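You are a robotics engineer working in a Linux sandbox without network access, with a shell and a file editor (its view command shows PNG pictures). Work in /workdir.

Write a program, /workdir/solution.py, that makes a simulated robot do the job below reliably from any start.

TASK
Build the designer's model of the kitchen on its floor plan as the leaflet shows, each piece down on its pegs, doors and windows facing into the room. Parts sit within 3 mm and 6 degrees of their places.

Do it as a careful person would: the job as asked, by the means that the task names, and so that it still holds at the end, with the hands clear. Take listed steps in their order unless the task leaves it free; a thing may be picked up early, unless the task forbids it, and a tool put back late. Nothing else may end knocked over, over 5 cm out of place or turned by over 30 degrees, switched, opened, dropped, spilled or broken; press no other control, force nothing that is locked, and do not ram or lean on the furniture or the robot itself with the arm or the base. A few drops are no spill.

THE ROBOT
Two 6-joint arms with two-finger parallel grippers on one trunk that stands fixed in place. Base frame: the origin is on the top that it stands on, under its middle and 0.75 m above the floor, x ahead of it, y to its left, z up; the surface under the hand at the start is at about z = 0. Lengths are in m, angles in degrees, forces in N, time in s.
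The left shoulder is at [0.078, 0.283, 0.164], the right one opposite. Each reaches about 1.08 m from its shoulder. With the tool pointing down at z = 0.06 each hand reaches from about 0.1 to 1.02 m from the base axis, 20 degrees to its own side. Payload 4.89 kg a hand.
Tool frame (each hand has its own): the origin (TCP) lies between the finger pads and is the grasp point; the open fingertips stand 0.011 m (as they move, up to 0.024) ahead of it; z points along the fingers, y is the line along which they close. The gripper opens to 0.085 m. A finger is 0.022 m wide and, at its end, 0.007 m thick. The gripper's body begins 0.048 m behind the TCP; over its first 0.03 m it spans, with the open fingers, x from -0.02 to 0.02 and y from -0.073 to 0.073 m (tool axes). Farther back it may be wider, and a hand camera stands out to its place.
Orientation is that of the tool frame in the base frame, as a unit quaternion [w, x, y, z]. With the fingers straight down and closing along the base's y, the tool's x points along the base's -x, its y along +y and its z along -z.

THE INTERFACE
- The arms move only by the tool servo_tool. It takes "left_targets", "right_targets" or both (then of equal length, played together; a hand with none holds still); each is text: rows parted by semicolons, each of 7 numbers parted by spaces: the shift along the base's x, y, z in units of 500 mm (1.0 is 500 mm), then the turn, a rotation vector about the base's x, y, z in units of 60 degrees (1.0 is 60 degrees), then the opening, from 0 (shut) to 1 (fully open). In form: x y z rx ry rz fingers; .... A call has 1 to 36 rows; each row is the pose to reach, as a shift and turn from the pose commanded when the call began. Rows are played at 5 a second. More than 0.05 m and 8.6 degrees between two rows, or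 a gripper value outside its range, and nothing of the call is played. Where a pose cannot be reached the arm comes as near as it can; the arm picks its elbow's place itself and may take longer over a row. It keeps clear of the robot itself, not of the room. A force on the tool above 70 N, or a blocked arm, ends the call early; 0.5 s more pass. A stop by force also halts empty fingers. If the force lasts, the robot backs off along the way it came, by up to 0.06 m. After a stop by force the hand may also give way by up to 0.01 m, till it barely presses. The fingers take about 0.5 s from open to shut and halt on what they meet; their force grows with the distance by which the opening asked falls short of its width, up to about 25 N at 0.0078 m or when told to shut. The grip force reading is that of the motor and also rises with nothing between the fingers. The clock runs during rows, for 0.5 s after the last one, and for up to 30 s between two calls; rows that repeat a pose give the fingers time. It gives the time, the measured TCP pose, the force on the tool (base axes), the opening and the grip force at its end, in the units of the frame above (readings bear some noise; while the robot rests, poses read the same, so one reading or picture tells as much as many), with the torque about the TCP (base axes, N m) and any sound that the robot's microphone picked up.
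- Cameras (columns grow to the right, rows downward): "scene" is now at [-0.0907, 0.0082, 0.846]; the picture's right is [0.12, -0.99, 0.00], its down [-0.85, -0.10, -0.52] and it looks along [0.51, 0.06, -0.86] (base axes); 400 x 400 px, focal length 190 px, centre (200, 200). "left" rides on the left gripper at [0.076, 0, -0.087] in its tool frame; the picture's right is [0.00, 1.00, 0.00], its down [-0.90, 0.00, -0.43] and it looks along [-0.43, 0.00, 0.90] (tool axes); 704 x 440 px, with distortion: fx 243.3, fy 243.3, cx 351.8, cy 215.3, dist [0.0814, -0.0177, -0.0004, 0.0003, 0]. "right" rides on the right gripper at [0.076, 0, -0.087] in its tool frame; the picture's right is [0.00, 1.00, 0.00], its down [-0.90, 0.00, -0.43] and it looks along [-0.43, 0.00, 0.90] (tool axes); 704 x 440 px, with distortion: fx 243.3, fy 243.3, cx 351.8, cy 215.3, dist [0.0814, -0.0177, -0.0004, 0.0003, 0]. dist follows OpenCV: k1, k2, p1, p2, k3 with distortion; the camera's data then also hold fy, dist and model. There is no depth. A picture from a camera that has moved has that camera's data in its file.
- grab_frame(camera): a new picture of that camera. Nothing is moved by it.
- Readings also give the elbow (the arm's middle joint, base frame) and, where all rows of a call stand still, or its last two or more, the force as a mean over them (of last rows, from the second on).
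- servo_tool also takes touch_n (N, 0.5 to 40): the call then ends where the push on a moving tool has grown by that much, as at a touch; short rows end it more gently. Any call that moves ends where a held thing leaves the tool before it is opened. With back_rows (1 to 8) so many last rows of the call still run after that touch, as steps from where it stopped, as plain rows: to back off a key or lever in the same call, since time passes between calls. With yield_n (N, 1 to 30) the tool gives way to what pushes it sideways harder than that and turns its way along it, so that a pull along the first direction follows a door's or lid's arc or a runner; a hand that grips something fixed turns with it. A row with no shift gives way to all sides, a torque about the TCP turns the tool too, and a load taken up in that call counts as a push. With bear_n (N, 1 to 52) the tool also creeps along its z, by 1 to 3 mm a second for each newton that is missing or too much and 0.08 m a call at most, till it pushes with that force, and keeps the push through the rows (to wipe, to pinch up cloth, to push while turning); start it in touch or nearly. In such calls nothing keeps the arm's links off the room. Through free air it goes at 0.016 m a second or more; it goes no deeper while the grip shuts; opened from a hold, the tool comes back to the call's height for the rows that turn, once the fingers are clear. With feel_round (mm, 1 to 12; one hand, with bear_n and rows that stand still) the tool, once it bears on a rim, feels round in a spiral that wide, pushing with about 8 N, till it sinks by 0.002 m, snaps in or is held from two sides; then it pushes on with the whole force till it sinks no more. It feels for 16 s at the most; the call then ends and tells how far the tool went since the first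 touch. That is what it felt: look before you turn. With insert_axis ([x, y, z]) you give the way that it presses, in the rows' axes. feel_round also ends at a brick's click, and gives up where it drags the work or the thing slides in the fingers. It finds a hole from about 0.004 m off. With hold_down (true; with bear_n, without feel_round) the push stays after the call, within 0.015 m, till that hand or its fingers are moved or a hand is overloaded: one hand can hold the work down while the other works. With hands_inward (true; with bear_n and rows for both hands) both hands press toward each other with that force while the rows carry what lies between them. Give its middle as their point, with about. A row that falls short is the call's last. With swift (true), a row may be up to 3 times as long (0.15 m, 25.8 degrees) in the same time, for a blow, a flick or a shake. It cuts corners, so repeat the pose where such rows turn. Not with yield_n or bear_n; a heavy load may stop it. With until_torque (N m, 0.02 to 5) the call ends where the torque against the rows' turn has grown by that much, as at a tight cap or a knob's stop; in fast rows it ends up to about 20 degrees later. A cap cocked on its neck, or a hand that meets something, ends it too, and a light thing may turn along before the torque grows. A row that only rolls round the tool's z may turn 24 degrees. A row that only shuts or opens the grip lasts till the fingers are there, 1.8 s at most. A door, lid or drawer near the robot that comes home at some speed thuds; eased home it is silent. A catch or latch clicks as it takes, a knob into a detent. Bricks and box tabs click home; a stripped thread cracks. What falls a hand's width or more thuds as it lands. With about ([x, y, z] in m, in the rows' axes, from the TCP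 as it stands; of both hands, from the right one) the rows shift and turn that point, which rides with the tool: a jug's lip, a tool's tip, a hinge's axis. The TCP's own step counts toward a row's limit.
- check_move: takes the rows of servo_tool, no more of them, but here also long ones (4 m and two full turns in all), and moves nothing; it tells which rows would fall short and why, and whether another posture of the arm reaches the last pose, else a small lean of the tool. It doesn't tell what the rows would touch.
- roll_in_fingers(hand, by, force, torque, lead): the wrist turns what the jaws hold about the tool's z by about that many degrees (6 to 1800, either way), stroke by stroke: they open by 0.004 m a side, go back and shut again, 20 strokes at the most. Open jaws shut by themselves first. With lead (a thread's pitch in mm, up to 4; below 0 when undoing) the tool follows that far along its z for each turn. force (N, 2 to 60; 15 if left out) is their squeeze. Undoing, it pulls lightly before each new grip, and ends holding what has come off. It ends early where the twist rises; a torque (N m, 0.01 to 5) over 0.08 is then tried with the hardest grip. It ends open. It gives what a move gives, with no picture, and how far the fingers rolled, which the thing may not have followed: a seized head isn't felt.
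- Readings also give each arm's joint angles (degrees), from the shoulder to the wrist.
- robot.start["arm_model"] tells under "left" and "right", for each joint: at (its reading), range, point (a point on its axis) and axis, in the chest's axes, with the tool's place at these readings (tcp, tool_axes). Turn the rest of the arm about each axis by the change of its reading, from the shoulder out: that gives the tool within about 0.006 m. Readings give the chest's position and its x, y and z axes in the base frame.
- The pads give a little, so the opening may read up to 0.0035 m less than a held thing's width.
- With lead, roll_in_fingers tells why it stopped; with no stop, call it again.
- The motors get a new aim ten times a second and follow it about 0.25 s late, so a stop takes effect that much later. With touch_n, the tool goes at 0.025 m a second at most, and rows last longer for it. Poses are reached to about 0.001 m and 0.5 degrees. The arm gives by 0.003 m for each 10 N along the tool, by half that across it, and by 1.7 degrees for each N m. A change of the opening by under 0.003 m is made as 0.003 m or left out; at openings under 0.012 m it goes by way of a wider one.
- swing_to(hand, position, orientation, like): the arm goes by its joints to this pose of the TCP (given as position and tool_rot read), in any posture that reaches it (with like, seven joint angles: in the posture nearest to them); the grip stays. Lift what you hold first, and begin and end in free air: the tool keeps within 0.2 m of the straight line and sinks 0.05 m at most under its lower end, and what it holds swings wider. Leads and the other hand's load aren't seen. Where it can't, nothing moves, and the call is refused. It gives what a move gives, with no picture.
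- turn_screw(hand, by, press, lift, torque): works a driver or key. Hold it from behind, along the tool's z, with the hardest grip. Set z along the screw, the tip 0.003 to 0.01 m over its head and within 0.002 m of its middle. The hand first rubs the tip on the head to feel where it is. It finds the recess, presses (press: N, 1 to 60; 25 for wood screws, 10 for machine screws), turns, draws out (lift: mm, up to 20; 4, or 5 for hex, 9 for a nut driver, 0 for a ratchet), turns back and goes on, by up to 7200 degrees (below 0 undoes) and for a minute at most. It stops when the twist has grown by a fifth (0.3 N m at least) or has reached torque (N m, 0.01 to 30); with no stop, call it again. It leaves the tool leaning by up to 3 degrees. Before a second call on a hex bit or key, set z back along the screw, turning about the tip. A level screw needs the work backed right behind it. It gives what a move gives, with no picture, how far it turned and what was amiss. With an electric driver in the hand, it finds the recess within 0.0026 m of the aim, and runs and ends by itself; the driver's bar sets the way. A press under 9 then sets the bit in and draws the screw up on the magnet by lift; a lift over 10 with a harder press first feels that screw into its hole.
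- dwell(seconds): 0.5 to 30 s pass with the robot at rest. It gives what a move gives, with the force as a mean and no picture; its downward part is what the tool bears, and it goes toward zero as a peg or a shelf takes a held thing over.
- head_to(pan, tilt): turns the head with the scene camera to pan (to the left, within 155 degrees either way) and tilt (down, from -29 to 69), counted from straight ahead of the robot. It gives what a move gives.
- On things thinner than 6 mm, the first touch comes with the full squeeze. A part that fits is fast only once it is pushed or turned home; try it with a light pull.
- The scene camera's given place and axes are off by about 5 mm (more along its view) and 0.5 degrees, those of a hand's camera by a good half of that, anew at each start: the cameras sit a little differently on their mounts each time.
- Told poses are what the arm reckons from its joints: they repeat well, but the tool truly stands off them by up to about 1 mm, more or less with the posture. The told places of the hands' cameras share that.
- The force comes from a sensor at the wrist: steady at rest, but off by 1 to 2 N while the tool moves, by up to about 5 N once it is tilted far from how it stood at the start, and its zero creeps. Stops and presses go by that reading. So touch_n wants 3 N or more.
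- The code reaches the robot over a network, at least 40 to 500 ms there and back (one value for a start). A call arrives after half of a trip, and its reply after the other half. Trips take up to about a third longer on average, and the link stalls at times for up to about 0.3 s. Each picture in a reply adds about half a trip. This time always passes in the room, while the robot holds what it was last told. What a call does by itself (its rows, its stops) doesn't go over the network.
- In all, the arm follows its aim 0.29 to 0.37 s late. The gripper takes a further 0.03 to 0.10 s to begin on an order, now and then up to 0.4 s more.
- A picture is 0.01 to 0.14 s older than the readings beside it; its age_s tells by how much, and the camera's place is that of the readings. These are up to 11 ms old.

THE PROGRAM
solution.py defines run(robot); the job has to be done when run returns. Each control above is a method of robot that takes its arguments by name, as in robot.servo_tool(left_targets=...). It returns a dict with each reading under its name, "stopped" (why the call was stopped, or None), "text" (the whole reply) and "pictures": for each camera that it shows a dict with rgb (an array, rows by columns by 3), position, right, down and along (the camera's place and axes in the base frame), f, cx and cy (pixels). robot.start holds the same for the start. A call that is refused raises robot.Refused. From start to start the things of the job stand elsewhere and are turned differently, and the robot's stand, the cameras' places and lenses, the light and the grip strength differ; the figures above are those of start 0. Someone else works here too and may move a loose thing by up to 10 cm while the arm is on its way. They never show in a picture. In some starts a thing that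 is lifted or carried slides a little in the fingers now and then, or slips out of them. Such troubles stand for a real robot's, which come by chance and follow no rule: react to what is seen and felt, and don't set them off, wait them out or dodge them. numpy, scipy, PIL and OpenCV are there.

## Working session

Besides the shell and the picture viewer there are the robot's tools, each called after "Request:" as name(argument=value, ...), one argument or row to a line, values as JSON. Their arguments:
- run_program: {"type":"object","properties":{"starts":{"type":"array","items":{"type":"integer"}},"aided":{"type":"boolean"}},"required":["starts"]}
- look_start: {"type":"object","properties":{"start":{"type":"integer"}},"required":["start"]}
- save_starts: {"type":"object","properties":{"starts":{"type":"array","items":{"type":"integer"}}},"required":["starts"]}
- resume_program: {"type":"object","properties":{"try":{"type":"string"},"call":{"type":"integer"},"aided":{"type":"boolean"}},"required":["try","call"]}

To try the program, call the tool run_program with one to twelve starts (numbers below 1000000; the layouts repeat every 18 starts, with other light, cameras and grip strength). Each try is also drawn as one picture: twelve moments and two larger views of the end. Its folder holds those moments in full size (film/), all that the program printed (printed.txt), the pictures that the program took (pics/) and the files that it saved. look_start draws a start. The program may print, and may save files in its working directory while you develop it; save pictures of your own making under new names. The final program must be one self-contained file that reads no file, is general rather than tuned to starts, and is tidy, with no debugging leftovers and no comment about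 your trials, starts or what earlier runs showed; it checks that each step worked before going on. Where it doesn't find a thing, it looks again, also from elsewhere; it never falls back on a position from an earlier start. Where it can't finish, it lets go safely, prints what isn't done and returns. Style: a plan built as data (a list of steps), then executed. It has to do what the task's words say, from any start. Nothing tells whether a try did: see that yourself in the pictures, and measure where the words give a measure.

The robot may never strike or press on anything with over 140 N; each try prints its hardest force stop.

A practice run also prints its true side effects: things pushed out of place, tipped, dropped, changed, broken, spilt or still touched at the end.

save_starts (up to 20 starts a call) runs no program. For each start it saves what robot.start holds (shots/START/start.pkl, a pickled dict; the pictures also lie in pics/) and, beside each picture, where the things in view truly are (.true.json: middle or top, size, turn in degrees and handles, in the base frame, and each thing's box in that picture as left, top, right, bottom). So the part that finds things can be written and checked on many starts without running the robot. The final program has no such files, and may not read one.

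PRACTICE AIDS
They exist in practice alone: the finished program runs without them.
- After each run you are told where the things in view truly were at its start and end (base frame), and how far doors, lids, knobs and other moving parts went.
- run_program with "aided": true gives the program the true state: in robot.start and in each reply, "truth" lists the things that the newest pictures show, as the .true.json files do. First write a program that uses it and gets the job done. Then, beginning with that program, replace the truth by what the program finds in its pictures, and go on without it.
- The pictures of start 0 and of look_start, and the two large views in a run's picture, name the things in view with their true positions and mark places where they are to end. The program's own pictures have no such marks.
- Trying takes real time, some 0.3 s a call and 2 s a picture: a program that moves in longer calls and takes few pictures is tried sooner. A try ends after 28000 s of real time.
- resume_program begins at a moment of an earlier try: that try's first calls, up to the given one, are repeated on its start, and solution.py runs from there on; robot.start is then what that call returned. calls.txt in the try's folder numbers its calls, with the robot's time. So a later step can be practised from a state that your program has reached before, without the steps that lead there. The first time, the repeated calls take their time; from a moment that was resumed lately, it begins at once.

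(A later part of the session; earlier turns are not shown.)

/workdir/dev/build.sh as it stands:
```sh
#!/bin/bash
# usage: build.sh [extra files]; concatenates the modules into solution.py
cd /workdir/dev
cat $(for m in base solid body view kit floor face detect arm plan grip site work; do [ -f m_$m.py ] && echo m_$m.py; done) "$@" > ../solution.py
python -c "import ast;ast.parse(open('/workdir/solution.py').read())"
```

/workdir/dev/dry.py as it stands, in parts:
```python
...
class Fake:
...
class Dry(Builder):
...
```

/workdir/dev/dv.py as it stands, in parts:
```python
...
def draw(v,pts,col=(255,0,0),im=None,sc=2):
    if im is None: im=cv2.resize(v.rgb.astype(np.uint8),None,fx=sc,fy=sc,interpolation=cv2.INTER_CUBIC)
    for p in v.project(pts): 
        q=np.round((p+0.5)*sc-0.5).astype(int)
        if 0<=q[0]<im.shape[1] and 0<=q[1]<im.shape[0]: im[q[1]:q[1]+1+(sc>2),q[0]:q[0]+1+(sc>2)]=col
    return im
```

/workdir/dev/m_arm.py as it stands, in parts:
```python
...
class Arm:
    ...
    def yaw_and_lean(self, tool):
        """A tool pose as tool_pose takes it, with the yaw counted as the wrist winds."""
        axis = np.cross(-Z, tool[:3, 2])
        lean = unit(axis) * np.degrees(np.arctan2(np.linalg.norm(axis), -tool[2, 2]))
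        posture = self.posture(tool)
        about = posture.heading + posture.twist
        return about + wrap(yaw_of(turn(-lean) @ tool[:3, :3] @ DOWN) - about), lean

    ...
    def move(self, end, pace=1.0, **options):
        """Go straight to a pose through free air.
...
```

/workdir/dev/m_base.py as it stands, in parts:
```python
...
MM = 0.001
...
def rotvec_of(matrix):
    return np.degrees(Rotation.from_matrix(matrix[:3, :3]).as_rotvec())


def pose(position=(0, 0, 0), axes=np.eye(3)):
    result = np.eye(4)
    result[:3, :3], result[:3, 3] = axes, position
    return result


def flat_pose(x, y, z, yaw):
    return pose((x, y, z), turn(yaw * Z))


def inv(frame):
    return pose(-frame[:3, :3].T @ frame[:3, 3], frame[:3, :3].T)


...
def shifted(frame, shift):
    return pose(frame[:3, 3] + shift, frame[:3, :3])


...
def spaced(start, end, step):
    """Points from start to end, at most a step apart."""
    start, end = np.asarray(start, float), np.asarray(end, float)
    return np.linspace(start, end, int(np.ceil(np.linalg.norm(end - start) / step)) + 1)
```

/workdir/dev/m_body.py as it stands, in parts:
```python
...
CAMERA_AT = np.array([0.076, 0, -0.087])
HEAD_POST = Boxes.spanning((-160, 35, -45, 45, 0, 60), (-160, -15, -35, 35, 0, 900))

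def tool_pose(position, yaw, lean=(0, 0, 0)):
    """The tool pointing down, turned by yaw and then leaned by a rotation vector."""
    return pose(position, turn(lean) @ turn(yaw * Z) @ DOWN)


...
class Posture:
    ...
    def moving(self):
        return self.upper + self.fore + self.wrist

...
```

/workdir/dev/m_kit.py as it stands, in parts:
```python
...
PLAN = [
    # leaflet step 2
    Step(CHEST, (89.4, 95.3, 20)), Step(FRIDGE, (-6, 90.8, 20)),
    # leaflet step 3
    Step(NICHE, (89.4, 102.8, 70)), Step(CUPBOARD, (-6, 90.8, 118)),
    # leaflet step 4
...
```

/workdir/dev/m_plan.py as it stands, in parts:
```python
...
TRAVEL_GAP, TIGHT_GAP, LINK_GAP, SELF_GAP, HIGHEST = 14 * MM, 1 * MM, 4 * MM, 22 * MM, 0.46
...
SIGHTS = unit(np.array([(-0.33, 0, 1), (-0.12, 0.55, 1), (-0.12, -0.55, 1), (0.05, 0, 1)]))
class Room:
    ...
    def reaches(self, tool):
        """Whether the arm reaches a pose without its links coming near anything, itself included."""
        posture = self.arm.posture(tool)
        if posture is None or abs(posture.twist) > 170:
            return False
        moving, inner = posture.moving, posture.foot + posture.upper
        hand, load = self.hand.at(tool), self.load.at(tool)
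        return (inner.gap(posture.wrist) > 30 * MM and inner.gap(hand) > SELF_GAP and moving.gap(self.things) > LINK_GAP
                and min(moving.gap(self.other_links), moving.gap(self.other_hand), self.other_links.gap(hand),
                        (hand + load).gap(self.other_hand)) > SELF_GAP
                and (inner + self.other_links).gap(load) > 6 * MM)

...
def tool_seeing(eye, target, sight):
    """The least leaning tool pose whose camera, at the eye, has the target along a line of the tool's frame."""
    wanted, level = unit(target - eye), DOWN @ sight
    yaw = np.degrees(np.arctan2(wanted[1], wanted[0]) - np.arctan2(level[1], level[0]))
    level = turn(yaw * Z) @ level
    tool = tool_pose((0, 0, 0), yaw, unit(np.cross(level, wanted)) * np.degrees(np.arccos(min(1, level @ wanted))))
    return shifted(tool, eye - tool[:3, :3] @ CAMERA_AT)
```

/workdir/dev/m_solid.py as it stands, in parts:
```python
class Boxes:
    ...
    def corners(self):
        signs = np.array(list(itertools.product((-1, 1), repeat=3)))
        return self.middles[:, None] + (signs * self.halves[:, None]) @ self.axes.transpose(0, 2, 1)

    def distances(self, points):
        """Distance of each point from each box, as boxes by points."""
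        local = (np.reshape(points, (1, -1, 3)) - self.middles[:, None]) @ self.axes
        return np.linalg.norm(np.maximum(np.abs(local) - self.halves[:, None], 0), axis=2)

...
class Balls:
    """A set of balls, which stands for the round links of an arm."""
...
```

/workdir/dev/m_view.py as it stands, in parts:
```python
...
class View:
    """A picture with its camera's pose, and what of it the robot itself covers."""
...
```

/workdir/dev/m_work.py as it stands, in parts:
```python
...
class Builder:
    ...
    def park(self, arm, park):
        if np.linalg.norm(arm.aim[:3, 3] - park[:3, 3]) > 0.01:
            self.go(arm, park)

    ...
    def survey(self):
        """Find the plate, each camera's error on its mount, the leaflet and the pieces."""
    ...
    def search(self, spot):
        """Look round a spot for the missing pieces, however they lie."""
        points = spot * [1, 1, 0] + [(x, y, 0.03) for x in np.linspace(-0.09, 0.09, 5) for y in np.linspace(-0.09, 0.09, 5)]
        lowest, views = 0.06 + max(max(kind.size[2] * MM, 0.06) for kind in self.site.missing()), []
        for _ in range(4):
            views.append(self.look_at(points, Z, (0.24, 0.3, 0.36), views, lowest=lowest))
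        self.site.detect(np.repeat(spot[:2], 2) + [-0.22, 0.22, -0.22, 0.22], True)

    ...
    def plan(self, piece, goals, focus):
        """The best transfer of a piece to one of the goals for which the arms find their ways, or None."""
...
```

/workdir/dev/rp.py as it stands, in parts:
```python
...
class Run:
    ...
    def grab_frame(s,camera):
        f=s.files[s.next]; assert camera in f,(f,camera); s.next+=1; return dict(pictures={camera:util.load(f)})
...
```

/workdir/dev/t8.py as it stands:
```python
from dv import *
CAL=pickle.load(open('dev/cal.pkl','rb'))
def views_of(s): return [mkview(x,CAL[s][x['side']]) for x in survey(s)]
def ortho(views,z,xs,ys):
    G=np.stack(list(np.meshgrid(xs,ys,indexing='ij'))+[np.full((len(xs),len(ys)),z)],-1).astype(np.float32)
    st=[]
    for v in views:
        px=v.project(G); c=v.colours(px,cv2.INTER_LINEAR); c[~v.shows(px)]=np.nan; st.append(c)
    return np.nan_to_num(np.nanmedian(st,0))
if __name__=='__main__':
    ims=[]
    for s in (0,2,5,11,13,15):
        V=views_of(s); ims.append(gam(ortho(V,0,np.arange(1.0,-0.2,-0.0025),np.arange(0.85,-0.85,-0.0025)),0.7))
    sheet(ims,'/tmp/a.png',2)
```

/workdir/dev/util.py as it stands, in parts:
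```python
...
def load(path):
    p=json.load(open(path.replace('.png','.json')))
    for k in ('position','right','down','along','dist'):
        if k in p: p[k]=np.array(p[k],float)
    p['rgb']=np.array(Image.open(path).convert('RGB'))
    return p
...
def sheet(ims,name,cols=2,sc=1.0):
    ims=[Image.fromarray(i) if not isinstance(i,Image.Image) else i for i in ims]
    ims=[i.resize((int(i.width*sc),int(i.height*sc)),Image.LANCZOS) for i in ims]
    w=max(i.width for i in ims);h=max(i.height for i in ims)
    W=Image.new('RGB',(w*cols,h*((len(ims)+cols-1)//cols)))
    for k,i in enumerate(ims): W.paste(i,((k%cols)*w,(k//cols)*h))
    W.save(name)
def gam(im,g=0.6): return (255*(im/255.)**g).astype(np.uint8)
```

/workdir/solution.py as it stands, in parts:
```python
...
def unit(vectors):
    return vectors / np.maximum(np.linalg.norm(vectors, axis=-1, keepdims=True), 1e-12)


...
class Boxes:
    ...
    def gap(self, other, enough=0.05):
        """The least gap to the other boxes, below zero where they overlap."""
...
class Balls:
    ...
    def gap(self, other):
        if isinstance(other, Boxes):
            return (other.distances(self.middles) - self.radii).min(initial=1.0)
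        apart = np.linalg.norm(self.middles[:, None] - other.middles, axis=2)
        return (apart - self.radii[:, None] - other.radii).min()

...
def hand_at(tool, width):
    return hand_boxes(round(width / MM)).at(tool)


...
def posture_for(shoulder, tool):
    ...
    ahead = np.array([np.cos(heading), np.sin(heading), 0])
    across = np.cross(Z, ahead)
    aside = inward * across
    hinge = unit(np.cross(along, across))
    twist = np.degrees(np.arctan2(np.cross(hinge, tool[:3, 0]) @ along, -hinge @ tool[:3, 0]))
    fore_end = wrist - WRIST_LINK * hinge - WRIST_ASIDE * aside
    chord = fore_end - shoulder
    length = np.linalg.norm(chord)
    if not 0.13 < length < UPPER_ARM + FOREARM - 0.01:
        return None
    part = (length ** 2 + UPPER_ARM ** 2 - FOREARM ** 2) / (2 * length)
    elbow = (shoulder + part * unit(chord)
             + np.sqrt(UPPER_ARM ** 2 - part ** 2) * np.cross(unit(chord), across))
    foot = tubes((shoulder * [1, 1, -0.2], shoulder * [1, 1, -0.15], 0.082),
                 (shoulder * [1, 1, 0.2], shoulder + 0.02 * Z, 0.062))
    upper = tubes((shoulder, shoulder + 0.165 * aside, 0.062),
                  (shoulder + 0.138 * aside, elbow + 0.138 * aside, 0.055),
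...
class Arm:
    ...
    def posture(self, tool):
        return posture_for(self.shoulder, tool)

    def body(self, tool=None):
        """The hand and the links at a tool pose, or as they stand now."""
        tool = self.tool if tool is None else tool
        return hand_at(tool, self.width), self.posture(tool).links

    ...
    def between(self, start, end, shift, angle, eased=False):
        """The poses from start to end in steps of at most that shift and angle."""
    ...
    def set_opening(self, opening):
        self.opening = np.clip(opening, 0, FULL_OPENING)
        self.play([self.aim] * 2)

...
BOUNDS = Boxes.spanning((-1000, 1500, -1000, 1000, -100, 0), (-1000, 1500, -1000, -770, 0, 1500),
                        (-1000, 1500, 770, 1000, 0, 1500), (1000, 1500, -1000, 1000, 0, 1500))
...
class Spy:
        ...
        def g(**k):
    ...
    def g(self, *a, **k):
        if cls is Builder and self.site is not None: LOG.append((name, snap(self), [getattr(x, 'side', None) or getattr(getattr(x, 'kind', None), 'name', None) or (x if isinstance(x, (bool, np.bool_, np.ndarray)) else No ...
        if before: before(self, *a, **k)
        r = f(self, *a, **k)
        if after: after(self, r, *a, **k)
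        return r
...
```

View /tmp/a.png

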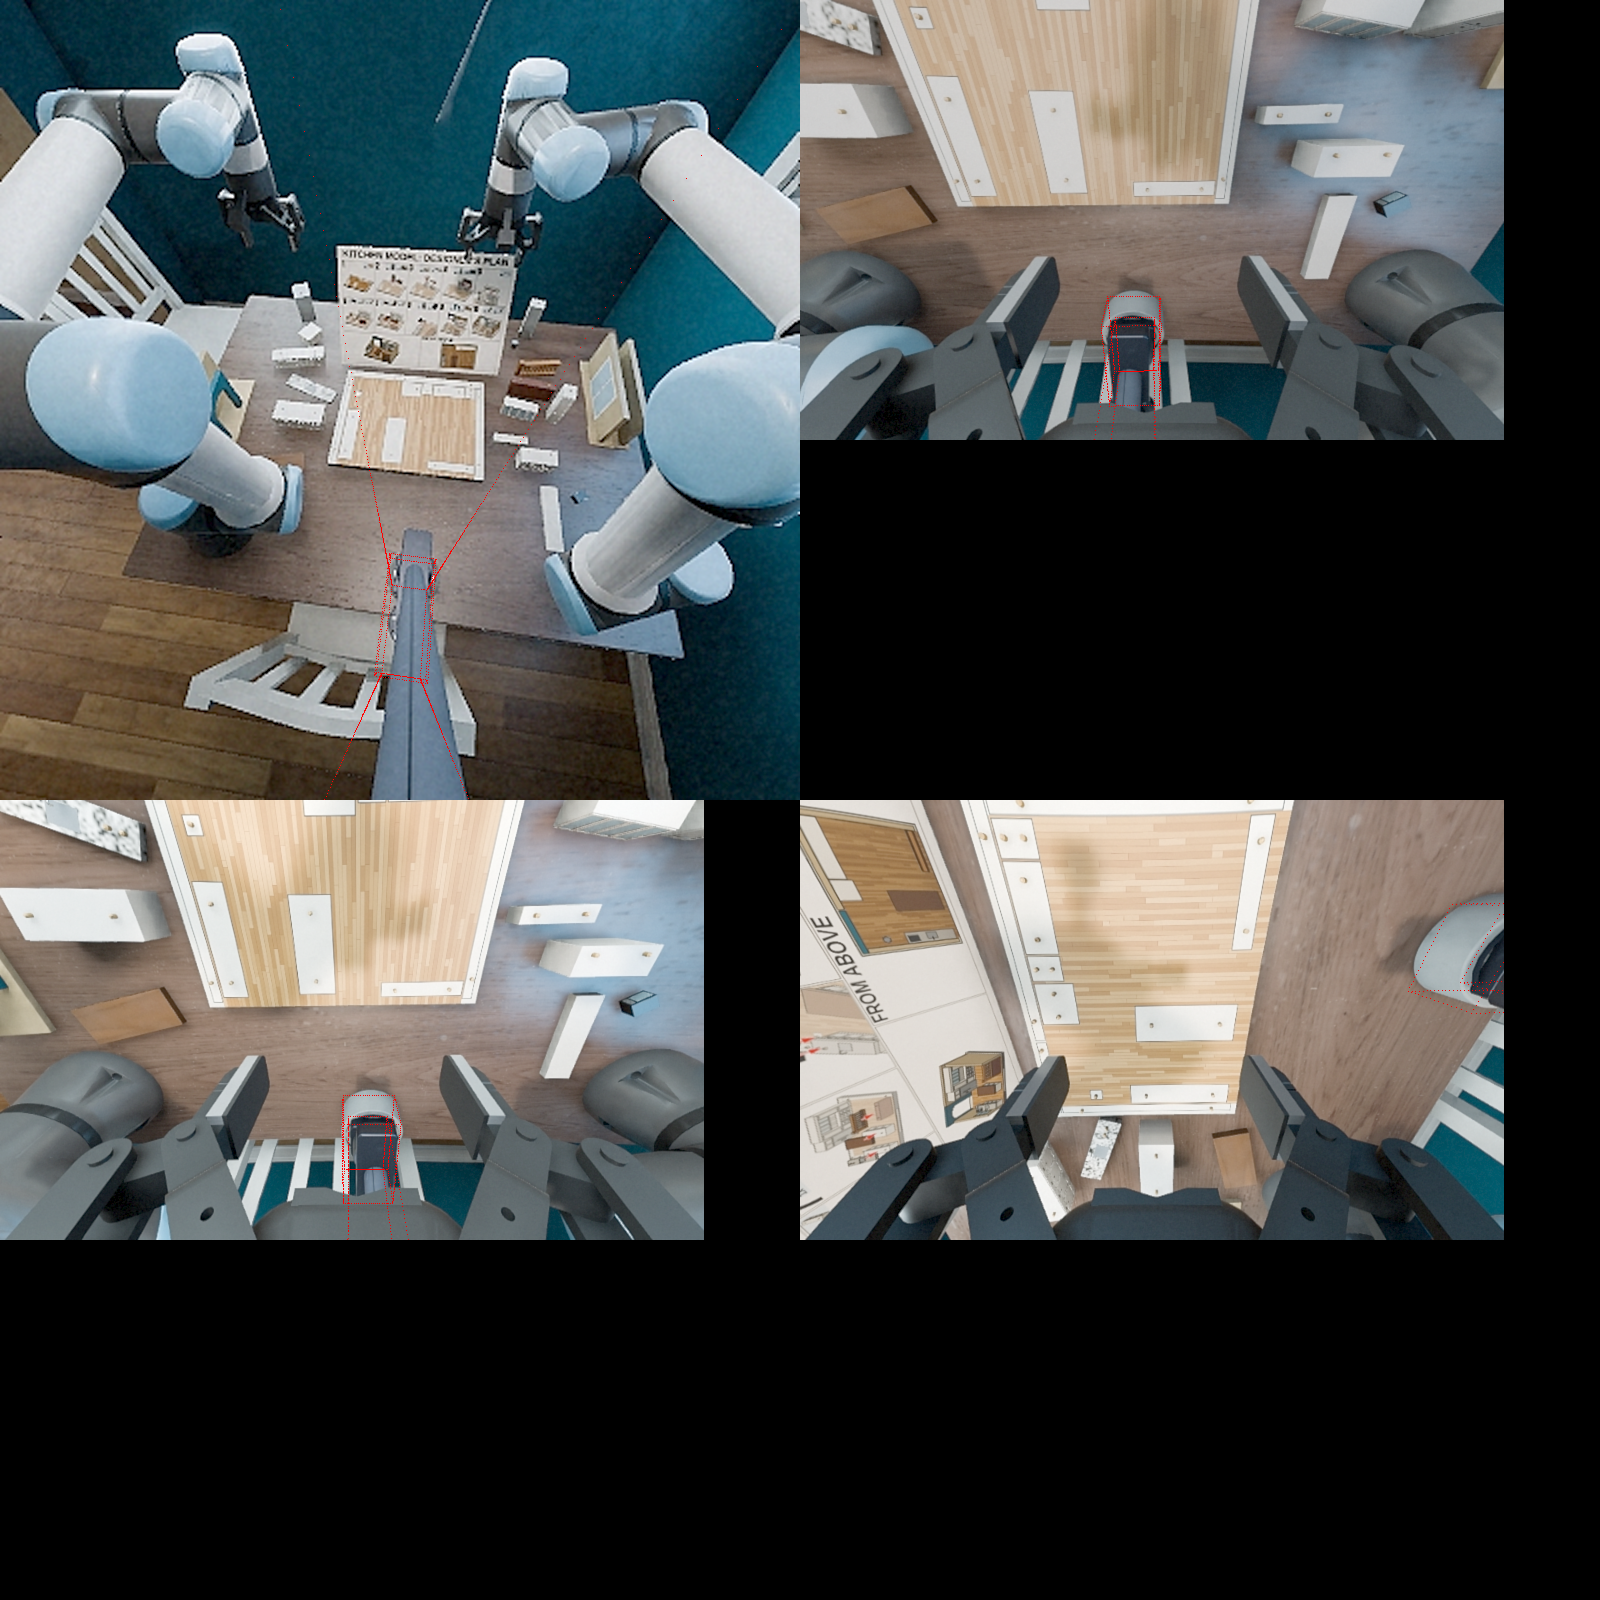

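```bash
cd /workdir; cat > dev/x_post.py <<'E'


def run(robot):
    import pickle
    b = Builder(robot); right, left = b.arms
    def rows(arm, poses):
        return "; ".join(" ".join(f"{v:.6f}" for v in np.r_[(p[:3,3]-arm.aim[:3,3])/0.5, rotvec_of(p@inv(arm.aim))/60, 1.0]) for p in poses)
    for a in b.arms: a.move(shifted(a.aim,(0.36-a.aim[2,3])*Z))
    right.move(right.parks[0]); pics=[]
    for eye,target in (((0.3,0.15,0.45),(-0.1,0,0.35)),((0.3,-0.1,0.45),(-0.1,0,0.35))):
        tool=tool_seeing(np.array(eye),np.array(target),SIGHTS[0])
        print(left.yaw_and_lean(tool))
        left.move(tool); pics.append(robot.grab_frame(camera='left')['pictures']['left'])
    pickle.dump(pics,open('post.pkl','wb'))
    left.move(left.parks[3])
    right.move(tool_pose((0.35,-0.05,0.2),0))
    for p in ((0.3,0.1,0.15),(0.2,0.2,0.1),(0.2,0.36,0.03),(0.15,0.29,0.03),(0.1,0.2,0.03),(0.05,0.2,0.03),(0.0,0.2,0.03),(0.14,0.3,0.03)):
        r=robot.check_move(right_targets=rows(right,[tool_pose(p,60)]))
        print(p, r['text'][:400].replace('\n',' '))
E
dev/build.sh x_post.py
```

```text
(no output)
```

Request:
run_program(
  starts=[4],
  aided=true,
)

```text
start 4: the program ran to its end; ended at 28 s after 19 calls; force stops 0; side effects: none; picture: runs/015_start4/film.png
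truly, at the start (base frame, m): model floor middle [0.362, 0.054, 0.013], turned -91.0 degrees; model drawer chest middle [0.138, -0.238, 0.028], turned -44.0 degrees; model beadboard niche middle [0.299, -0.186, 0.017], turned 90.0 degrees; model china cupboard middle [0.388, -0.244, 0.024], turned -60.0 degrees; model pantry middle [0.405, -0.318, 0.066], turned -75.0 degrees; model pantry middle [0.578, -0.265, 0.066], turned 138.0 degrees; model crown molding middle [0.253, -0.263, 0.006], turned -90.0 degrees; model fridge middle [0.632, 0.312, 0.052], turned 90.0 degrees; model fridge cupboard middle [0.626, 0.443, 0.016], turned 61.0 degrees; model island base middle [0.33, 0.361, 0.025], turned 178.0 degrees; model sink unit middle [0.507, 0.328, 0.024], turned -122.0 degrees; model sink counter middle [0.403, 0.366, 0.012], turned 175.0 degrees; model microwave middle [0.569, -0.381, 0.009], turned -99.0 degrees; model hutch wall middle [0.442, 0.543, 0.078], turned 2.0 degrees; model arch middle [0.444, 0.493, 0.078], turned 2.0 degrees; model patio door wall middle [0.339, -0.388, 0.071], turned -86.0 degrees
truly, at the end (base frame, m): model floor middle [0.362, 0.054, 0.013], turned -91.0 degrees; model drawer chest middle [0.138, -0.238, 0.028], turned -44.0 degrees; model beadboard niche middle [0.299, -0.186, 0.017], turned 90.0 degrees; model china cupboard middle [0.388, -0.244, 0.024], turned -60.0 degrees; model pantry middle [0.405, -0.318, 0.066], turned -75.0 degrees; model crown molding middle [0.253, -0.263, 0.006], turned -90.0 degrees; model fridge middle [0.632, 0.312, 0.052], turned 90.0 degrees; model fridge cupboard middle [0.626, 0.443, 0.016], turned 61.0 degrees; model island base middle [0.33, 0.361, 0.025], turned 178.0 degrees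; model island top middle [0.195, 0.356, 0.005], turned -34.0 degrees; model sink unit middle [0.507, 0.328, 0.024], turned -122.0 degrees; model sink counter middle [0.403, 0.366, 0.012], turned 175.0 degrees; model microwave middle [0.569, -0.381, 0.009], turned -99.0 degrees; model pedal bin middle [0.3, -0.291, 0.012], turned -16.0 degrees; model hutch wall middle [0.442, 0.543, 0.078], turned 2.0 degrees; model arch middle [0.444, 0.493, 0.078], turned 2.0 degrees
(np.float64(-159.44395478041653), array([-20.5626307 ,  54.83368186,   0.        ]))
(np.float64(-194.03624346792645), array([14.09231126, 56.36924504, -0.        ]))
(0.3, 0.1, 0.15) every row is in reach
(0.2, 0.2, 0.1) every row is in reach
(0.2, 0.36, 0.03) right hand would fall short: row 1 (row 1: the arm would meet the robot's body; short by 0.025 m and 3.0 degrees; no clear posture reaches the last pose from here; it does with the tool turned by [7.0, 13.0, 0.0] degrees about the base axes)
(0.15, 0.29, 0.03) right hand would fall short: row 1 (row 1: the arm would meet the other arm; short by 0.057 m and 8.0 degrees; no clear posture reaches the last pose from here; it does with the tool turned by [-8.0, 29.0, 0.0] degrees about the base axes)
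(0.1, 0.2, 0.03) right hand would fall short: row 1 (row 1: the arm would meet the other arm; short by 0.047 m and 7.0 degrees; no clear posture reaches the last pose from here; it does with the tool turned by [15.0, 26.0, 0.0] degrees about the base axes)
(0.05, 0.2, 0.03) right hand would fall short: row 1 (row 1: the arm would meet the other arm; short by 0.078 m and 11.0 degrees; no clear posture reaches the last pose from here; it does with the tool turned by [29.0, 8.0, 0.0] degrees about the base axes)
(0.0, 0.2, 0.03) right hand would fall short: row 1 (row 1: the arm would meet the other arm; short by 0.094 m and 12.0 degrees; no clear posture reaches the last pose from here)
(0.14, 0.3, 0.03) right hand would fall short: row 1 (row 1: the arm would meet the other arm; short by 0.075 m and 11.0 degrees; no clear posture reaches the last pose from here)
```

```bash
cd /workdir; cat > dev/t36.py <<'E'
from t8 import *
import util
def wire(B):
    return np.vstack([spaced(c[i],c[i|bit],0.004) for c in B.corners() for bit in (4,2,1) for i in range(8) if not i&bit])
W=wire(HEAD_POST)
ims=[gam(draw(View(p),W,sc=2),0.6) for p in pickle.load(open('runs/015_start4/post.pkl','rb'))]
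sheet(ims,'/tmp/a.png',1,0.85)
E
python dev/t36.py
```

```text
(no output)
```

View /tmp/a.png

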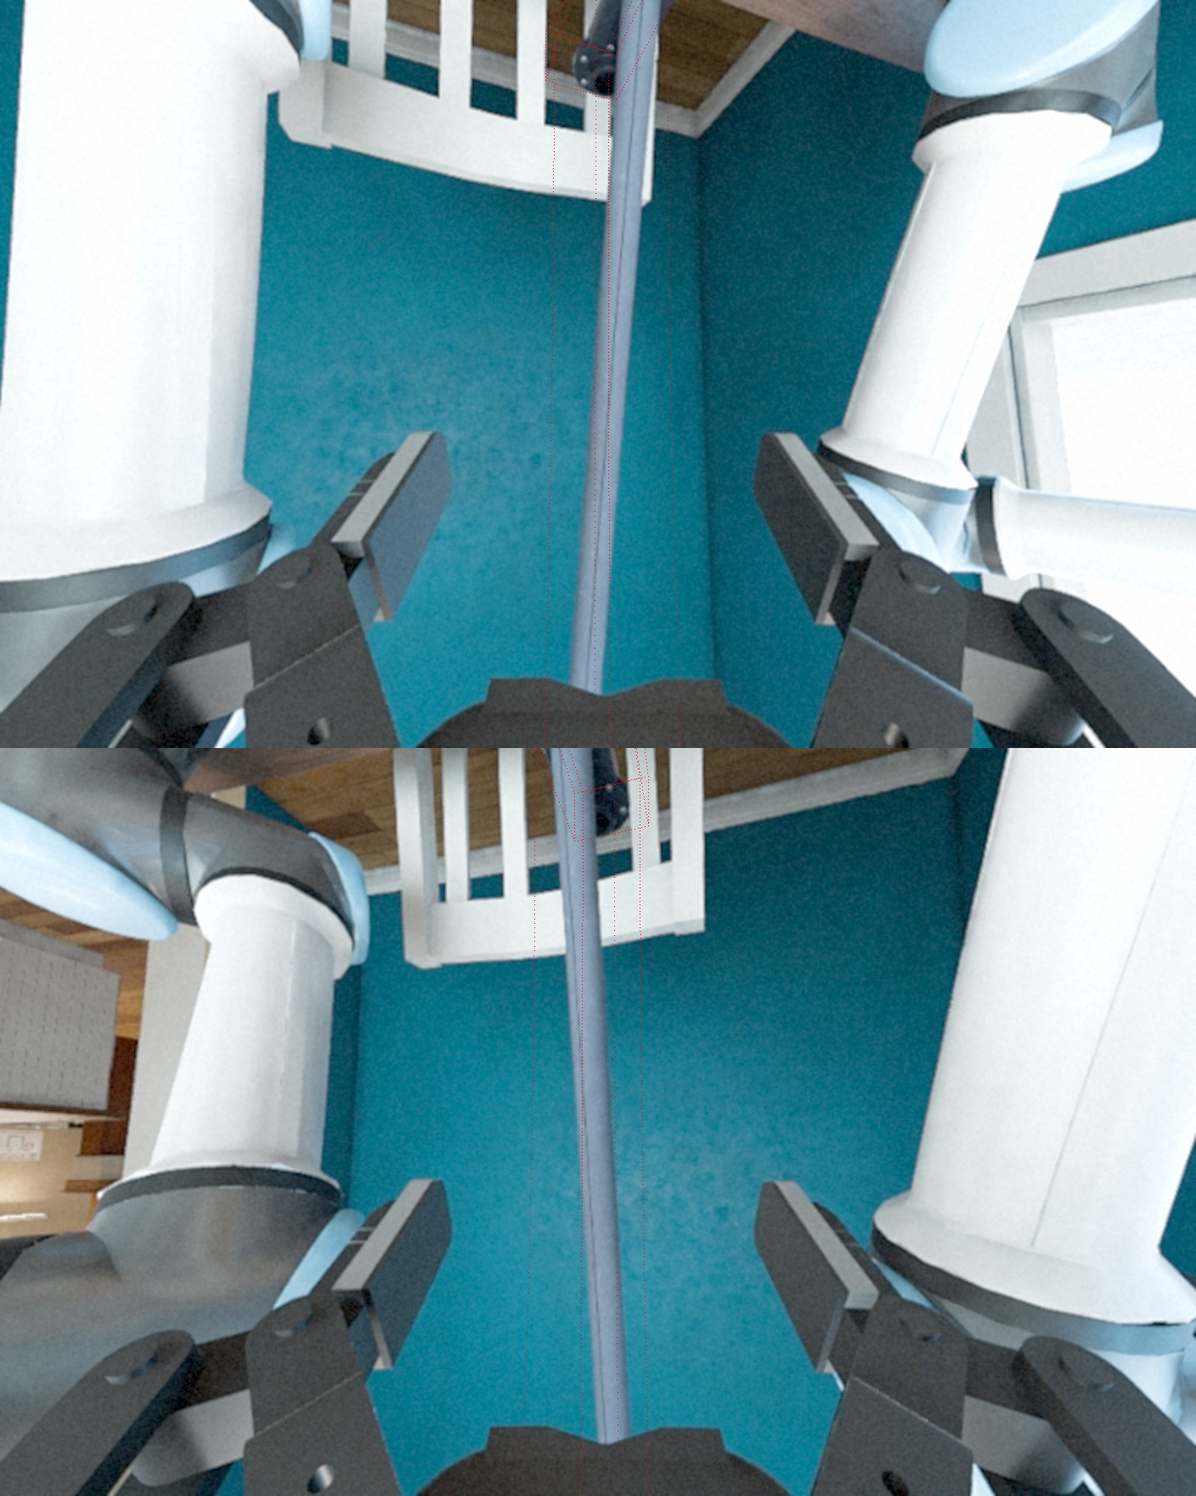

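```bash
cd /workdir; cat > dev/x_cal.py <<'E'


def run(robot):
    import pickle
    b = Builder(robot); right, left = b.arms; rng=np.random.default_rng(1); out=[]
    def rows(arm, poses):
        return "; ".join(" ".join(f"{v:.6f}" for v in np.r_[(p[:3,3]-arm.aim[:3,3])/0.5, rotvec_of(p@inv(arm.aim))/60, 0.6]) for p in poses)
    def gaps(arm,tool):
        p=arm.posture(tool)
        if p is None: return None
        inner=p.foot+p.upper; hand=hand_at(tool,0.05); oh,ol=arm.other.body()
        return np.array([inner.gap(p.wrist),inner.gap(hand),p.moving.gap(HEAD_POST),p.moving.gap(ol),ol.gap(hand),p.moving.gap(oh)])
    for a in b.arms: a.move(shifted(a.aim,(0.36-a.aim[2,3])*Z)); a.set_opening(0.05)
    left.move(left.parks[0])
    def sample(tag,n,draw,outward):
        k=0
        for _ in range(100000):
            p,lean=draw(); tool=tool_pose(p,rng.uniform(-150,150),lean); g=gaps(right,tool)
            if g is None or not -0.012<(g-[0,0,-0.01,0,0,0]).min()<0.035 or abs(right.posture(tool).twist)>150 or hand_at(tool,0.05).gap(BOUNDS)<0.002: continue
            far=shifted(tool,outward(p))
            if right.posture(far) is None: continue
            path=right.between(right.aim,far,0.1,30)+right.between(far,tool,0.03,30)
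            G=[gaps(right,t) for t in path]
            if any(x is None for x in G) or np.min(G)<g.min()-0.001 or abs(right.yaw_and_lean(far)[0]-right.yaw_and_lean(right.aim)[0])>170: continue
            try: r=robot.check_move(right_targets=rows(right,path))['text']
            except robot.Refused as e: r='REF '+str(e)
            out.append((tag,tool,left.tool,len(path),g,r)); k+=1
            if k==n: break
    def lean(m):
        a=rng.uniform(0,6.283); return rng.uniform(0,m)*np.array([np.cos(a),np.sin(a),0])
    def own():
        a=np.radians(rng.uniform(-20,120)); r=rng.uniform(0.1,0.28)
        return np.array([0.06+r*np.cos(a),-0.42+r*np.sin(a),rng.uniform(0.02,0.15)]),lean(57)
    right.move(tool_pose((0.36,-0.25,0.25),0))
    sample('own',250,own,lambda p:0.1*unit((p-right.shoulder)*[1,1,0]))
    def cross(): return np.array([rng.uniform(0.05,0.3),rng.uniform(0.1,0.44),rng.uniform(0.02,0.1)]),lean(33)
    for k in (0,3):
        right.move(tool_pose((0.36,-0.2,0.2),0))
        left.move(left.parks[k])
        right.move(tool_pose((0.3,-0.05,0.15),50))
        sample('cross%d'%k,120,cross,lambda p:np.array([0.07,-0.07,0]))
    pickle.dump(out,open('cal.pkl','wb')); print(len(out))
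E
dev/build.sh x_cal.py; sed -i 's/if not 0.13 < length/if not 0.119 < length/' solution.py
```

```text
(no output)
```

Request:
run_program(
  starts=[4],
  aided=true,
)

```text
start 4: the program ran to its end; ended at 90 s after 502 calls; force stops 0; side effects: none; picture: runs/016_start4/film.png
truly, at the start (base frame, m): model floor middle [0.362, 0.054, 0.013], turned -91.0 degrees; model drawer chest middle [0.138, -0.238, 0.028], turned -44.0 degrees; model beadboard niche middle [0.299, -0.186, 0.017], turned 90.0 degrees; model china cupboard middle [0.388, -0.244, 0.024], turned -60.0 degrees; model pantry middle [0.405, -0.318, 0.066], turned -75.0 degrees; model pantry middle [0.578, -0.265, 0.066], turned 138.0 degrees; model crown molding middle [0.253, -0.263, 0.006], turned -90.0 degrees; model fridge middle [0.632, 0.312, 0.052], turned 90.0 degrees; model fridge cupboard middle [0.626, 0.443, 0.016], turned 61.0 degrees; model island base middle [0.33, 0.361, 0.025], turned 178.0 degrees; model sink unit middle [0.507, 0.328, 0.024], turned -122.0 degrees; model sink counter middle [0.403, 0.366, 0.012], turned 175.0 degrees; model microwave middle [0.569, -0.381, 0.009], turned -99.0 degrees; model hutch wall middle [0.442, 0.543, 0.078], turned 2.0 degrees; model arch middle [0.444, 0.493, 0.078], turned 2.0 degrees; model patio door wall middle [0.339, -0.388, 0.071], turned -86.0 degrees
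truly, at the end (base frame, m): model floor middle [0.362, 0.054, 0.013], turned -91.0 degrees; model drawer chest middle [0.138, -0.238, 0.028], turned -44.0 degrees; model beadboard niche middle [0.299, -0.186, 0.017], turned 90.0 degrees; model china cupboard middle [0.388, -0.244, 0.024], turned -60.0 degrees; model pantry middle [0.405, -0.318, 0.066], turned -75.0 degrees; model pantry middle [0.578, -0.265, 0.066], turned 138.0 degrees; model crown molding middle [0.253, -0.263, 0.006], turned -90.0 degrees; model fridge middle [0.632, 0.312, 0.052], turned 90.0 degrees; model fridge cupboard middle [0.626, 0.443, 0.016], turned 61.0 degrees; model island base middle [0.33, 0.361, 0.025], turned 178.0 degrees; model island top middle [0.195, 0.356, 0.005], turned -34.0 degrees; model sink unit middle [0.507, 0.328, 0.024], turned -122.0 degrees; model sink counter middle [0.403, 0.366, 0.012], turned 175.0 degrees; model hutch wall middle [0.442, 0.543, 0.078], turned 2.0 degrees; model arch middle [0.444, 0.493, 0.078], turned 2.0 degrees; model patio door wall middle [0.339, -0.388, 0.071], turned -86.0 degrees
490
```

```bash
cd /workdir; cat > dev/t37.py <<'E'
from dv import *
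import re,collections
D=pickle.load(open('runs/016_start4/cal.pkl','rb'))
def reason(t):
    m=re.search(r'row \d+: ([^;]*);',t); return m.group(1) if m else t[:30]
if __name__=='__main__':
  print(collections.Counter((d[0],reason(d[5])) for d in D))
  for k,name in enumerate('inner-wrist inner-hand post link-link olink-hand link-ohand'.split()):
    S=sorted([d for d in D if np.argmin(d[4]-[0,0,-0.01,0,0,0])==k],key=lambda d:d[4][k])
    print(name,' '.join('%d%s'%(d[4][k]/MM,'' if 'every' in d[5] else '!'+reason(d[5]).split()[-1][:2]) for d in S))
E
python dev/t37.py
```

```text
Counter({('own', "the arm would meet the robot's body"): 160, ('cross3', 'every row is in reach'): 95, ('own', 'every row is in reach'): 90, ('cross0', 'every row is in reach'): 85, ('cross0', 'the arm would meet the other arm'): 33, ('cross3', 'the arm would meet the other arm'): 19, ('cross3', "the arm would meet the robot's body"): 6, ('cross0', "the arm would meet the robot's body"): 2})
inner-wrist -9!bo -8!bo -8!bo -7!bo -4!bo -4!bo -1!bo 0!bo 0!bo 0!bo 0!bo 0!bo 0!bo 1!bo 1!bo 2!bo 3!bo 3!bo 3!bo 4!bo 4!bo 4!bo 4!bo 5!bo 5!bo 7!bo 8!bo 8!bo 9!bo 9!bo 9 10!bo 11!bo 11!bo 11!bo 12!bo 12!bo 12!bo 13!bo 14!bo 15!bo 15!bo 16 16 17!bo 17 19 19 20 23 23 24 25 27 27 27 28 29 29 29 29 31 33
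inner-hand -11!bo -11!bo -11!bo -11!bo -10!bo -10!bo -9!bo -9!bo -8!bo -8!bo -8!bo -8!bo -8!bo -8!bo -8!bo -8!bo -7!bo -7!bo -7!bo -7!bo -7!bo -6!bo -6!bo -5!bo -4!bo -4!bo -4!bo -4!bo -4!bo -4!bo -3!bo -3!bo -3!bo -3!bo -3!bo -2!bo -2!bo -2!bo -1!bo -1!bo -1!bo -1!bo -1!bo 0!bo 0!bo 0 0!bo 0!bo 0!bo 0!bo 1!bo 1!bo 1!bo 1!bo 2!bo 2!bo 2!bo 2!bo 2!bo 2!bo 2!bo 2!bo 3!bo 3!bo 4!bo 4!bo 4!bo 4!bo 4!bo 4!bo 4!bo 5!bo 5!bo 6!bo 6!bo 6!bo 6!bo 6!bo 6!bo 7!bo 7!bo 7!bo 7 7!bo 8!bo 8!bo 8!bo 8 8!bo 8!bo 9!bo 9 9!bo 9!bo 9 10!bo 10 11!bo 11 11!bo 12!bo 12!bo 12 12 12!bo 12 12!bo 13 13!bo 13!bo 13 14!bo 15 15!bo 15 15!bo 15 16 16 16!bo 16 16 16!bo 16!bo 16!bo 16!bo 17 17!bo 17!bo 18 18 18 18 18 19!bo 19 19 20 20 21!bo 22 22!bo 24 24 24 24 24 24 25 25 25 25 26 26 26 26 27 27 27 28 28 28 29!bo 30 30 30 30 31 31 32 33 33 33!bo 33 34 34 34 34
post -21 -21!bo -20 -20 -20!bo -19!bo -18 -18 -18!ar -16!ar -14 -14 -14 -14!bo -14!ar -13 -12 -12 -12!bo -12!ar -11 -11 -11 -11!bo -11!ar -11!bo -10 -9 -9!ar -9!ar -9 -7 -7 -6 -6 -6 -5 -5!bo -4 -4!ar -4!bo -4 -4 -3 -3 -3 -3 -2 -1 -1 0!bo 2 2 2 2 2 2 3 3 4 5 5 5 6 6 7 7 8 8 9 9 10 10 11 12 13 13 13 14 14 15 15 15 15 16 16 17 17 18 18 19 19 20 20 21 21 22 23 23 24 24
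link-link -8 -7!ar 1 29 29
olink-hand -11!ar -11!ar -11!ar -11!ar -10!ar -10!ar -10!ar -9!ar -9!ar -9!ar -8 -8!ar -8!ar -8!ar -8!ar -8!ar -7!ar -7 -6!ar -5!ar -5!ar -5 -5!ar -4 -3!ar -3 -3!ar -2!ar -2!ar -2!ar -2 -2 -1!bo -1!ar -1 0!ar 0 0!ar 1!ar 1 1!ar 2!ar 2 2 3 3 3 3 4 4!ar 4!ar 5!ar 6!ar 6 6 7!ar 7!ar 7 7 8!ar 8 8 8 8!ar 8 8 9 9 10 11 11 11!ar 11 11 12 12!bo 14 14!ar 15 15 15 15 15 16 16 16 16 16 16 16 16 17!ar 17 17!ar 18 18 18 19 19 20 20 22 23 23 23 23 24 24 24 24 24 25 25 25 25 25 25 25 26 26 26 26 27 27 27 27 27 28 28 28 30 30 30 31 32 32 32 32 33 33 34
link-ohand 21 28
```

```bash
cd /workdir; cat > dev/t38.py <<'E'
from t37 import *
SHR=np.array([0.06,-0.42,0.164])
import dv
src=open('dev/m_body.py').read().replace('0.13 < length','0.118 < length'); exec(src,dv.__dict__); pf=dv.posture_for
for d in D:
    if d[0]=='own' and 'every' not in d[5] and d[4][1]>0.014 and d[4][0]>0.018: 
        p=pf(SHR,d[1]); h=hand_at(d[1],0.05)
        print((d[4][:2]/MM).round(),'foot',round(p.foot.gap(h)/MM),'box',np.argmin((h.distances((p.foot+p.upper).middles)-(p.foot+p.upper).radii).min(1)),'fore',round(p.fore.gap(h)/MM),round(Balls(p.wrist.middles[:8],p.wrist.radii[:8]).gap(h)/MM),d[5][32:130])
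print()
for d in sorted([d for d in D if d[0]!='own' and d[4][2]<0.003 and min(d[4][3:])>0.015],key=lambda d:d[4][2]):
    p=pf(SHR,d[1]); U=p.moving; 
    k=np.argmin(np.hypot(U.middles[:,0]+0.04,U.middles[:,1])-U.radii)
    print(round(d[4][2]/MM),(U.middles[k]/MM).round(),round((np.hypot(U.middles[k,0]+0.04,U.middles[k,1])-U.radii[k])/MM),'' if 'every' in d[5] else re.search('short by[^;]*',d[5]).group(0)+reason(d[5])[-9:],end=' | ')
E
python dev/t38.py
```

```text
[85. 17.] foot 23 box 5 fore 199 86  8 (row 8: the arm would meet the robot's body; short by 0.013 m and 0.0 degrees; no clear posture
[96. 18.] foot 18 box 1 fore 184 82  10 (row 10: the arm would meet the robot's body; short by 0.024 m and 0.0 degrees; no clear postu
[117.  23.] foot 84 box 3 fore 202 106  8 (row 8: the arm would meet the robot's body; short by 0.003 m and 0.0 degrees; no clear posture
[69. 17.] foot 17 box 2 fore 168 42  7 (row 7: the arm would meet the robot's body; short by 0.023 m and 0.0 degrees; no clear posture
[98. 17.] foot 16 box 1 fore 175 76  7 (row 7: the arm would meet the robot's body; short by 0.006 m and 0.0 degrees; no clear posture
[100.  21.] foot 77 box 4 fore 195 101  7 (row 7: the arm would meet the robot's body; short by 0.005 m and 0.0 degrees; no clear posture
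[114. 157.] foot 157 box 3 fore 174 38  7 (row 7: the arm would meet the robot's body; short by 0.023 m and 0.0 degrees; no clear posture
[79. 33.] foot 33 box 3 fore 169 46  9 (row 9: the arm would meet the robot's body; short by 0.008 m and 0.0 degrees; no clear posture
[31. 15.] foot 79 box 10 fore 210 97  9 (row 9: the arm would meet the robot's body; short by 0.009 m and 0.0 degrees; no clear posture
[102.  16.] foot 72 box 4 fore 192 99  7 (row 7: the arm would meet the robot's body; short by 0.008 m and 0.0 degrees; no clear posture
[100.  17.] foot 65 box 5 fore 196 93  7 (row 7: the arm would meet the robot's body; short by 0.008 m and 0.0 degrees; no clear posture
[102.  16.] foot 52 box 4 fore 189 89  9 (row 9: the arm would meet the robot's body; short by 0.009 m and 0.0 degrees; no clear posture
[74. 17.] foot 42 box 9 fore 190 93  8 (row 8: the arm would meet the robot's body; short by 0.009 m and 0.0 degrees; no clear posture
[59. 29.] foot 31 box 17 fore 189 65  7 (row 7: the arm would meet the robot's body; short by 0.01 m and 0.0 degrees; no clear posture 
[94. 19.] foot 37 box 4 fore 163 88  6 (row 6: the arm would meet the robot's body; short by 0.005 m and 0.0 degrees; no clear posture
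[67. 15.] foot 123 box 10 fore 230 133  7 (row 7: the arm would meet the robot's body; short by 0.004 m and 0.0 degrees; no clear posture

-22 [ 15. -62. 442.] 21  | -22 [  6.  -6. 287.] 4 short by 0.009 m and 0.0 degreesot's body | -20 [ 27. -15. 371.] 7  | -20 [  8. -13. 292.] 7 short by 0.005 m and 0.0 degreesot's body | -19 [ 22. -56. 436.] 22  | -18 [ 28. -44. 420.] 19  | -15 [ 32. -35. 406.] 18  | -15 [ 29. -53. 433.] 25  | -14 [ 21. -67. 449.] 28 short by 0.011 m and 0.0 degreesot's body | -14 [ 31. -50. 428.] 24  | -13 [ 34. -24. 389.] 16  | -12 [ 35. -26. 392.] 17  | -12 [ 28. -60. 442.] 29  | -12 [ 23. -68. 452.] 31  | -11 [ 36. -13. 368.] 15  | -11 [ 36.  10. 314.] 14 short by 0.022 m and 0.0 degreesot's body | -11 [ 26. -64. 447.] 30 short by 0.005 m and 0.0 degreesother arm | -10 [ 26. -66. 450.] 31  | -10 [  7. -82. 466.] 33  | -9 [ 33. -57. 439.] 31  | -7 [ 40. -21. 384.] 21  | -6 [ 22. -10. 291.] 20  | -5 [ 15. -84. 469.] 38  | -4 [ 24. -78. 463.] 39  | -4 [ 33. -68. 452.] 38  | -4 [ 37. -61. 444.] 37  | -3 [ 38. -60. 443.] 36  | -3 [ 44.  -9. 362.] 22  | -3 [ 44.  -6. 355.] 23  | -2 [ 45. -33. 404.] 29  | -2 [ 26. -12. 310.] 24  | 0 [ 47. -22. 385.] 28 short by 0.009 m and 0.0 degreesot's body | 2 [ 40. -68. 453.] 43  | 2 [ 49. -43. 420.] 36  | 2 [ 29. -81. 467.] 45  | 2 [  6. -96. 480.] 44  | 3 [ 45. -59. 442.] 42  | 3 [ 50. -24. 389.] 31  | 
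```

```bash
cd /workdir; cat > dev/t38.py <<'E'
from t37 import *
SHR=np.array([0.06,-0.42,0.164])
import dv
src=open('dev/m_body.py').read().replace('0.13 < length','0.118 < length'); exec(src,dv.__dict__); pf=dv.posture_for
R=[]
for d in D:
    if d[4][1]>0.022 and d[4][0]>0.02 and d[4][2]>-0.012 and min(d[4][3:])>0.02: 
        p=pf(SHR,d[1]); h=np.radians(p.heading); aside=np.array([-np.sin(h),np.cos(h),0])
        R.append((round(np.degrees(np.arcsin(d[1][:3,2]@aside))),round(np.linalg.norm(p.wrist.middles[np.argmin(np.abs((p.wrist.middles-SHR)@aside+0.02))]-SHR)/MM),'' if 'every' in d[5] else '!'+str((d[4]/MM).round())))
print(sorted(R)[:25]); print([r for r in R if r[2]]); print(sorted(R,key=lambda r:r[1])[:20])
E
python dev/t38.py
```

```text
[(-54, 166, ''), (-53, 253, ''), (-47, 165, ''), (-45, 280, '![114. 157.  -5. 208. 257. 527.]'), (-42, 170, ''), (-41, 214, '![ 79.  33. 157. 347. 528. 613.]'), (-39, 238, ''), (-37, 165, ''), (-35, 168, ''), (-34, 165, ''), (-34, 192, '![ 59.  29. 151. 345. 497. 617.]'), (-32, 196, ''), (-30, 480, ''), (-29, 162, ''), (-29, 163, ''), (-27, 181, ''), (-27, 418, ''), (-25, 184, ''), (-25, 442, ''), (-24, 189, ''), (-23, 600, ''), (-22, 270, ''), (-22, 553, ''), (-21, 469, ''), (-20, 183, '')]
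[(4, 288, '![117.  23. 180. 342. 330. 493.]'), (-45, 280, '![114. 157.  -5. 208. 257. 527.]'), (-41, 214, '![ 79.  33. 157. 347. 528. 613.]'), (-34, 192, '![ 59.  29. 151. 345. 497. 617.]'), (13, 752, '![146. 390.  -0.  37.  21.  88.]'), (-7, 803, '![146. 337. -11.  61.  49. 115.]')]
[(3, 159, ''), (9, 161, ''), (-29, 162, ''), (-10, 163, ''), (-29, 163, ''), (-37, 165, ''), (-34, 165, ''), (-47, 165, ''), (3, 165, ''), (1, 166, ''), (-54, 166, ''), (15, 167, ''), (-35, 168, ''), (-7, 168, ''), (-42, 170, ''), (-14, 170, ''), (0, 171, ''), (-11, 176, ''), (2, 179, ''), (4, 181, '')]
```

```bash
cd /workdir; cat > dev/ed.py <<'E'
def sub(f,a,b,n=1):
    f='/workdir/dev/'+f; s=open(f).read(); assert s.count(a)>=1,(f,a); assert n==0 or s.count(a)==n,(s.count(a),a); open(f,'w').write(s.replace(a,b))
E
cd dev; python - <<'E'
from ed import sub
sub('m_body.py','(-160, -15, -35, 35, 0, 900)','(-160, -25, -14, 14, 0, 900)')
sub('m_body.py','0.13 < length','0.123 < length')
sub('m_plan.py','inner.gap(posture.wrist) > 30 * MM and inner.gap(hand) > SELF_GAP and moving.gap(self.things) > LINK_GAP','min(inner.gap(posture.wrist), inner.gap(hand)) > SELF_GAP and moving.gap(self.things) > LINK_GAP')
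E
cd ..; cat > dev/t39.py <<'E'
from t30 import *
from t35 import plan_pic
def at_step(s,name):
    b=Dry(Fake()); b.s=s; b.hints=[]; b.survey(); site=b.site
    for st in PLAN:
        if st.kind.name==name: break
        p=min([p for p in site.loose if p.kind is st.kind],key=lambda p:np.linalg.norm(p.middle-site.floor[:3,3])); site.loose.remove(p); site.built+=(st,)
    for a in b.arms[::-1]: a.move(a.parks[0])
    return b,st,[p for p in site.loose if p.kind is st.kind][0]
if __name__=='__main__':
  for s,name in ((4,'island top'),(1,'crown molding'),(12,'microwave'),(3,'island top'),(3,'crown molding'),(13,'crown molding'),(6,'crown molding')):
    b,st,p=at_step(s,name); t0=time.time(); site=b.site
    t=b.plan(p,[site.floor@st.pose@flat_pose(0,0,0,y) for y in st.kind.free_turns],site.floor[:3,3])
    print(s,name,round(time.time()-t0),len(b.shunned),t and (t.arm.side,(t.grip.contact/MM).round(),round(t.grip.spread/MM,1),t.grip.tool[:3,2].round(2),t.park[:3,3]),flush=True)
E
python dev/t39.py
```

```text
4 island top 9 0 ('right', array([ 0., 42.,  7.]), np.float64(6.5), array([ 0.  , -0.21, -0.98]), array([0.46, 0.3 , 0.38]))
1 crown molding 24 0 None
12 microwave 7 0 None
3 island top 5 0 ('left', array([ 0., -8.,  7.]), np.float64(3.5), array([ 0.  ,  0.71, -0.71]), array([ 0.44, -0.42,  0.32]))
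3 crown molding 6 0 ('right', array([34.,  0.,  9.]), np.float64(6.2), array([-0.37,  0.  , -0.93]), array([0.44, 0.42, 0.32]))
13 crown molding 7 0 ('left', array([29.,  0.,  9.]), np.float64(6.2), array([-0.37,  0.  , -0.93]), array([ 0.44, -0.2 ,  0.43]))
6 crown molding 5 0 ('right', array([-12.,   0.,   9.]), np.float64(5.0), array([ 0.54,  0.  , -0.84]), array([0.44, 0.42, 0.32]))
```

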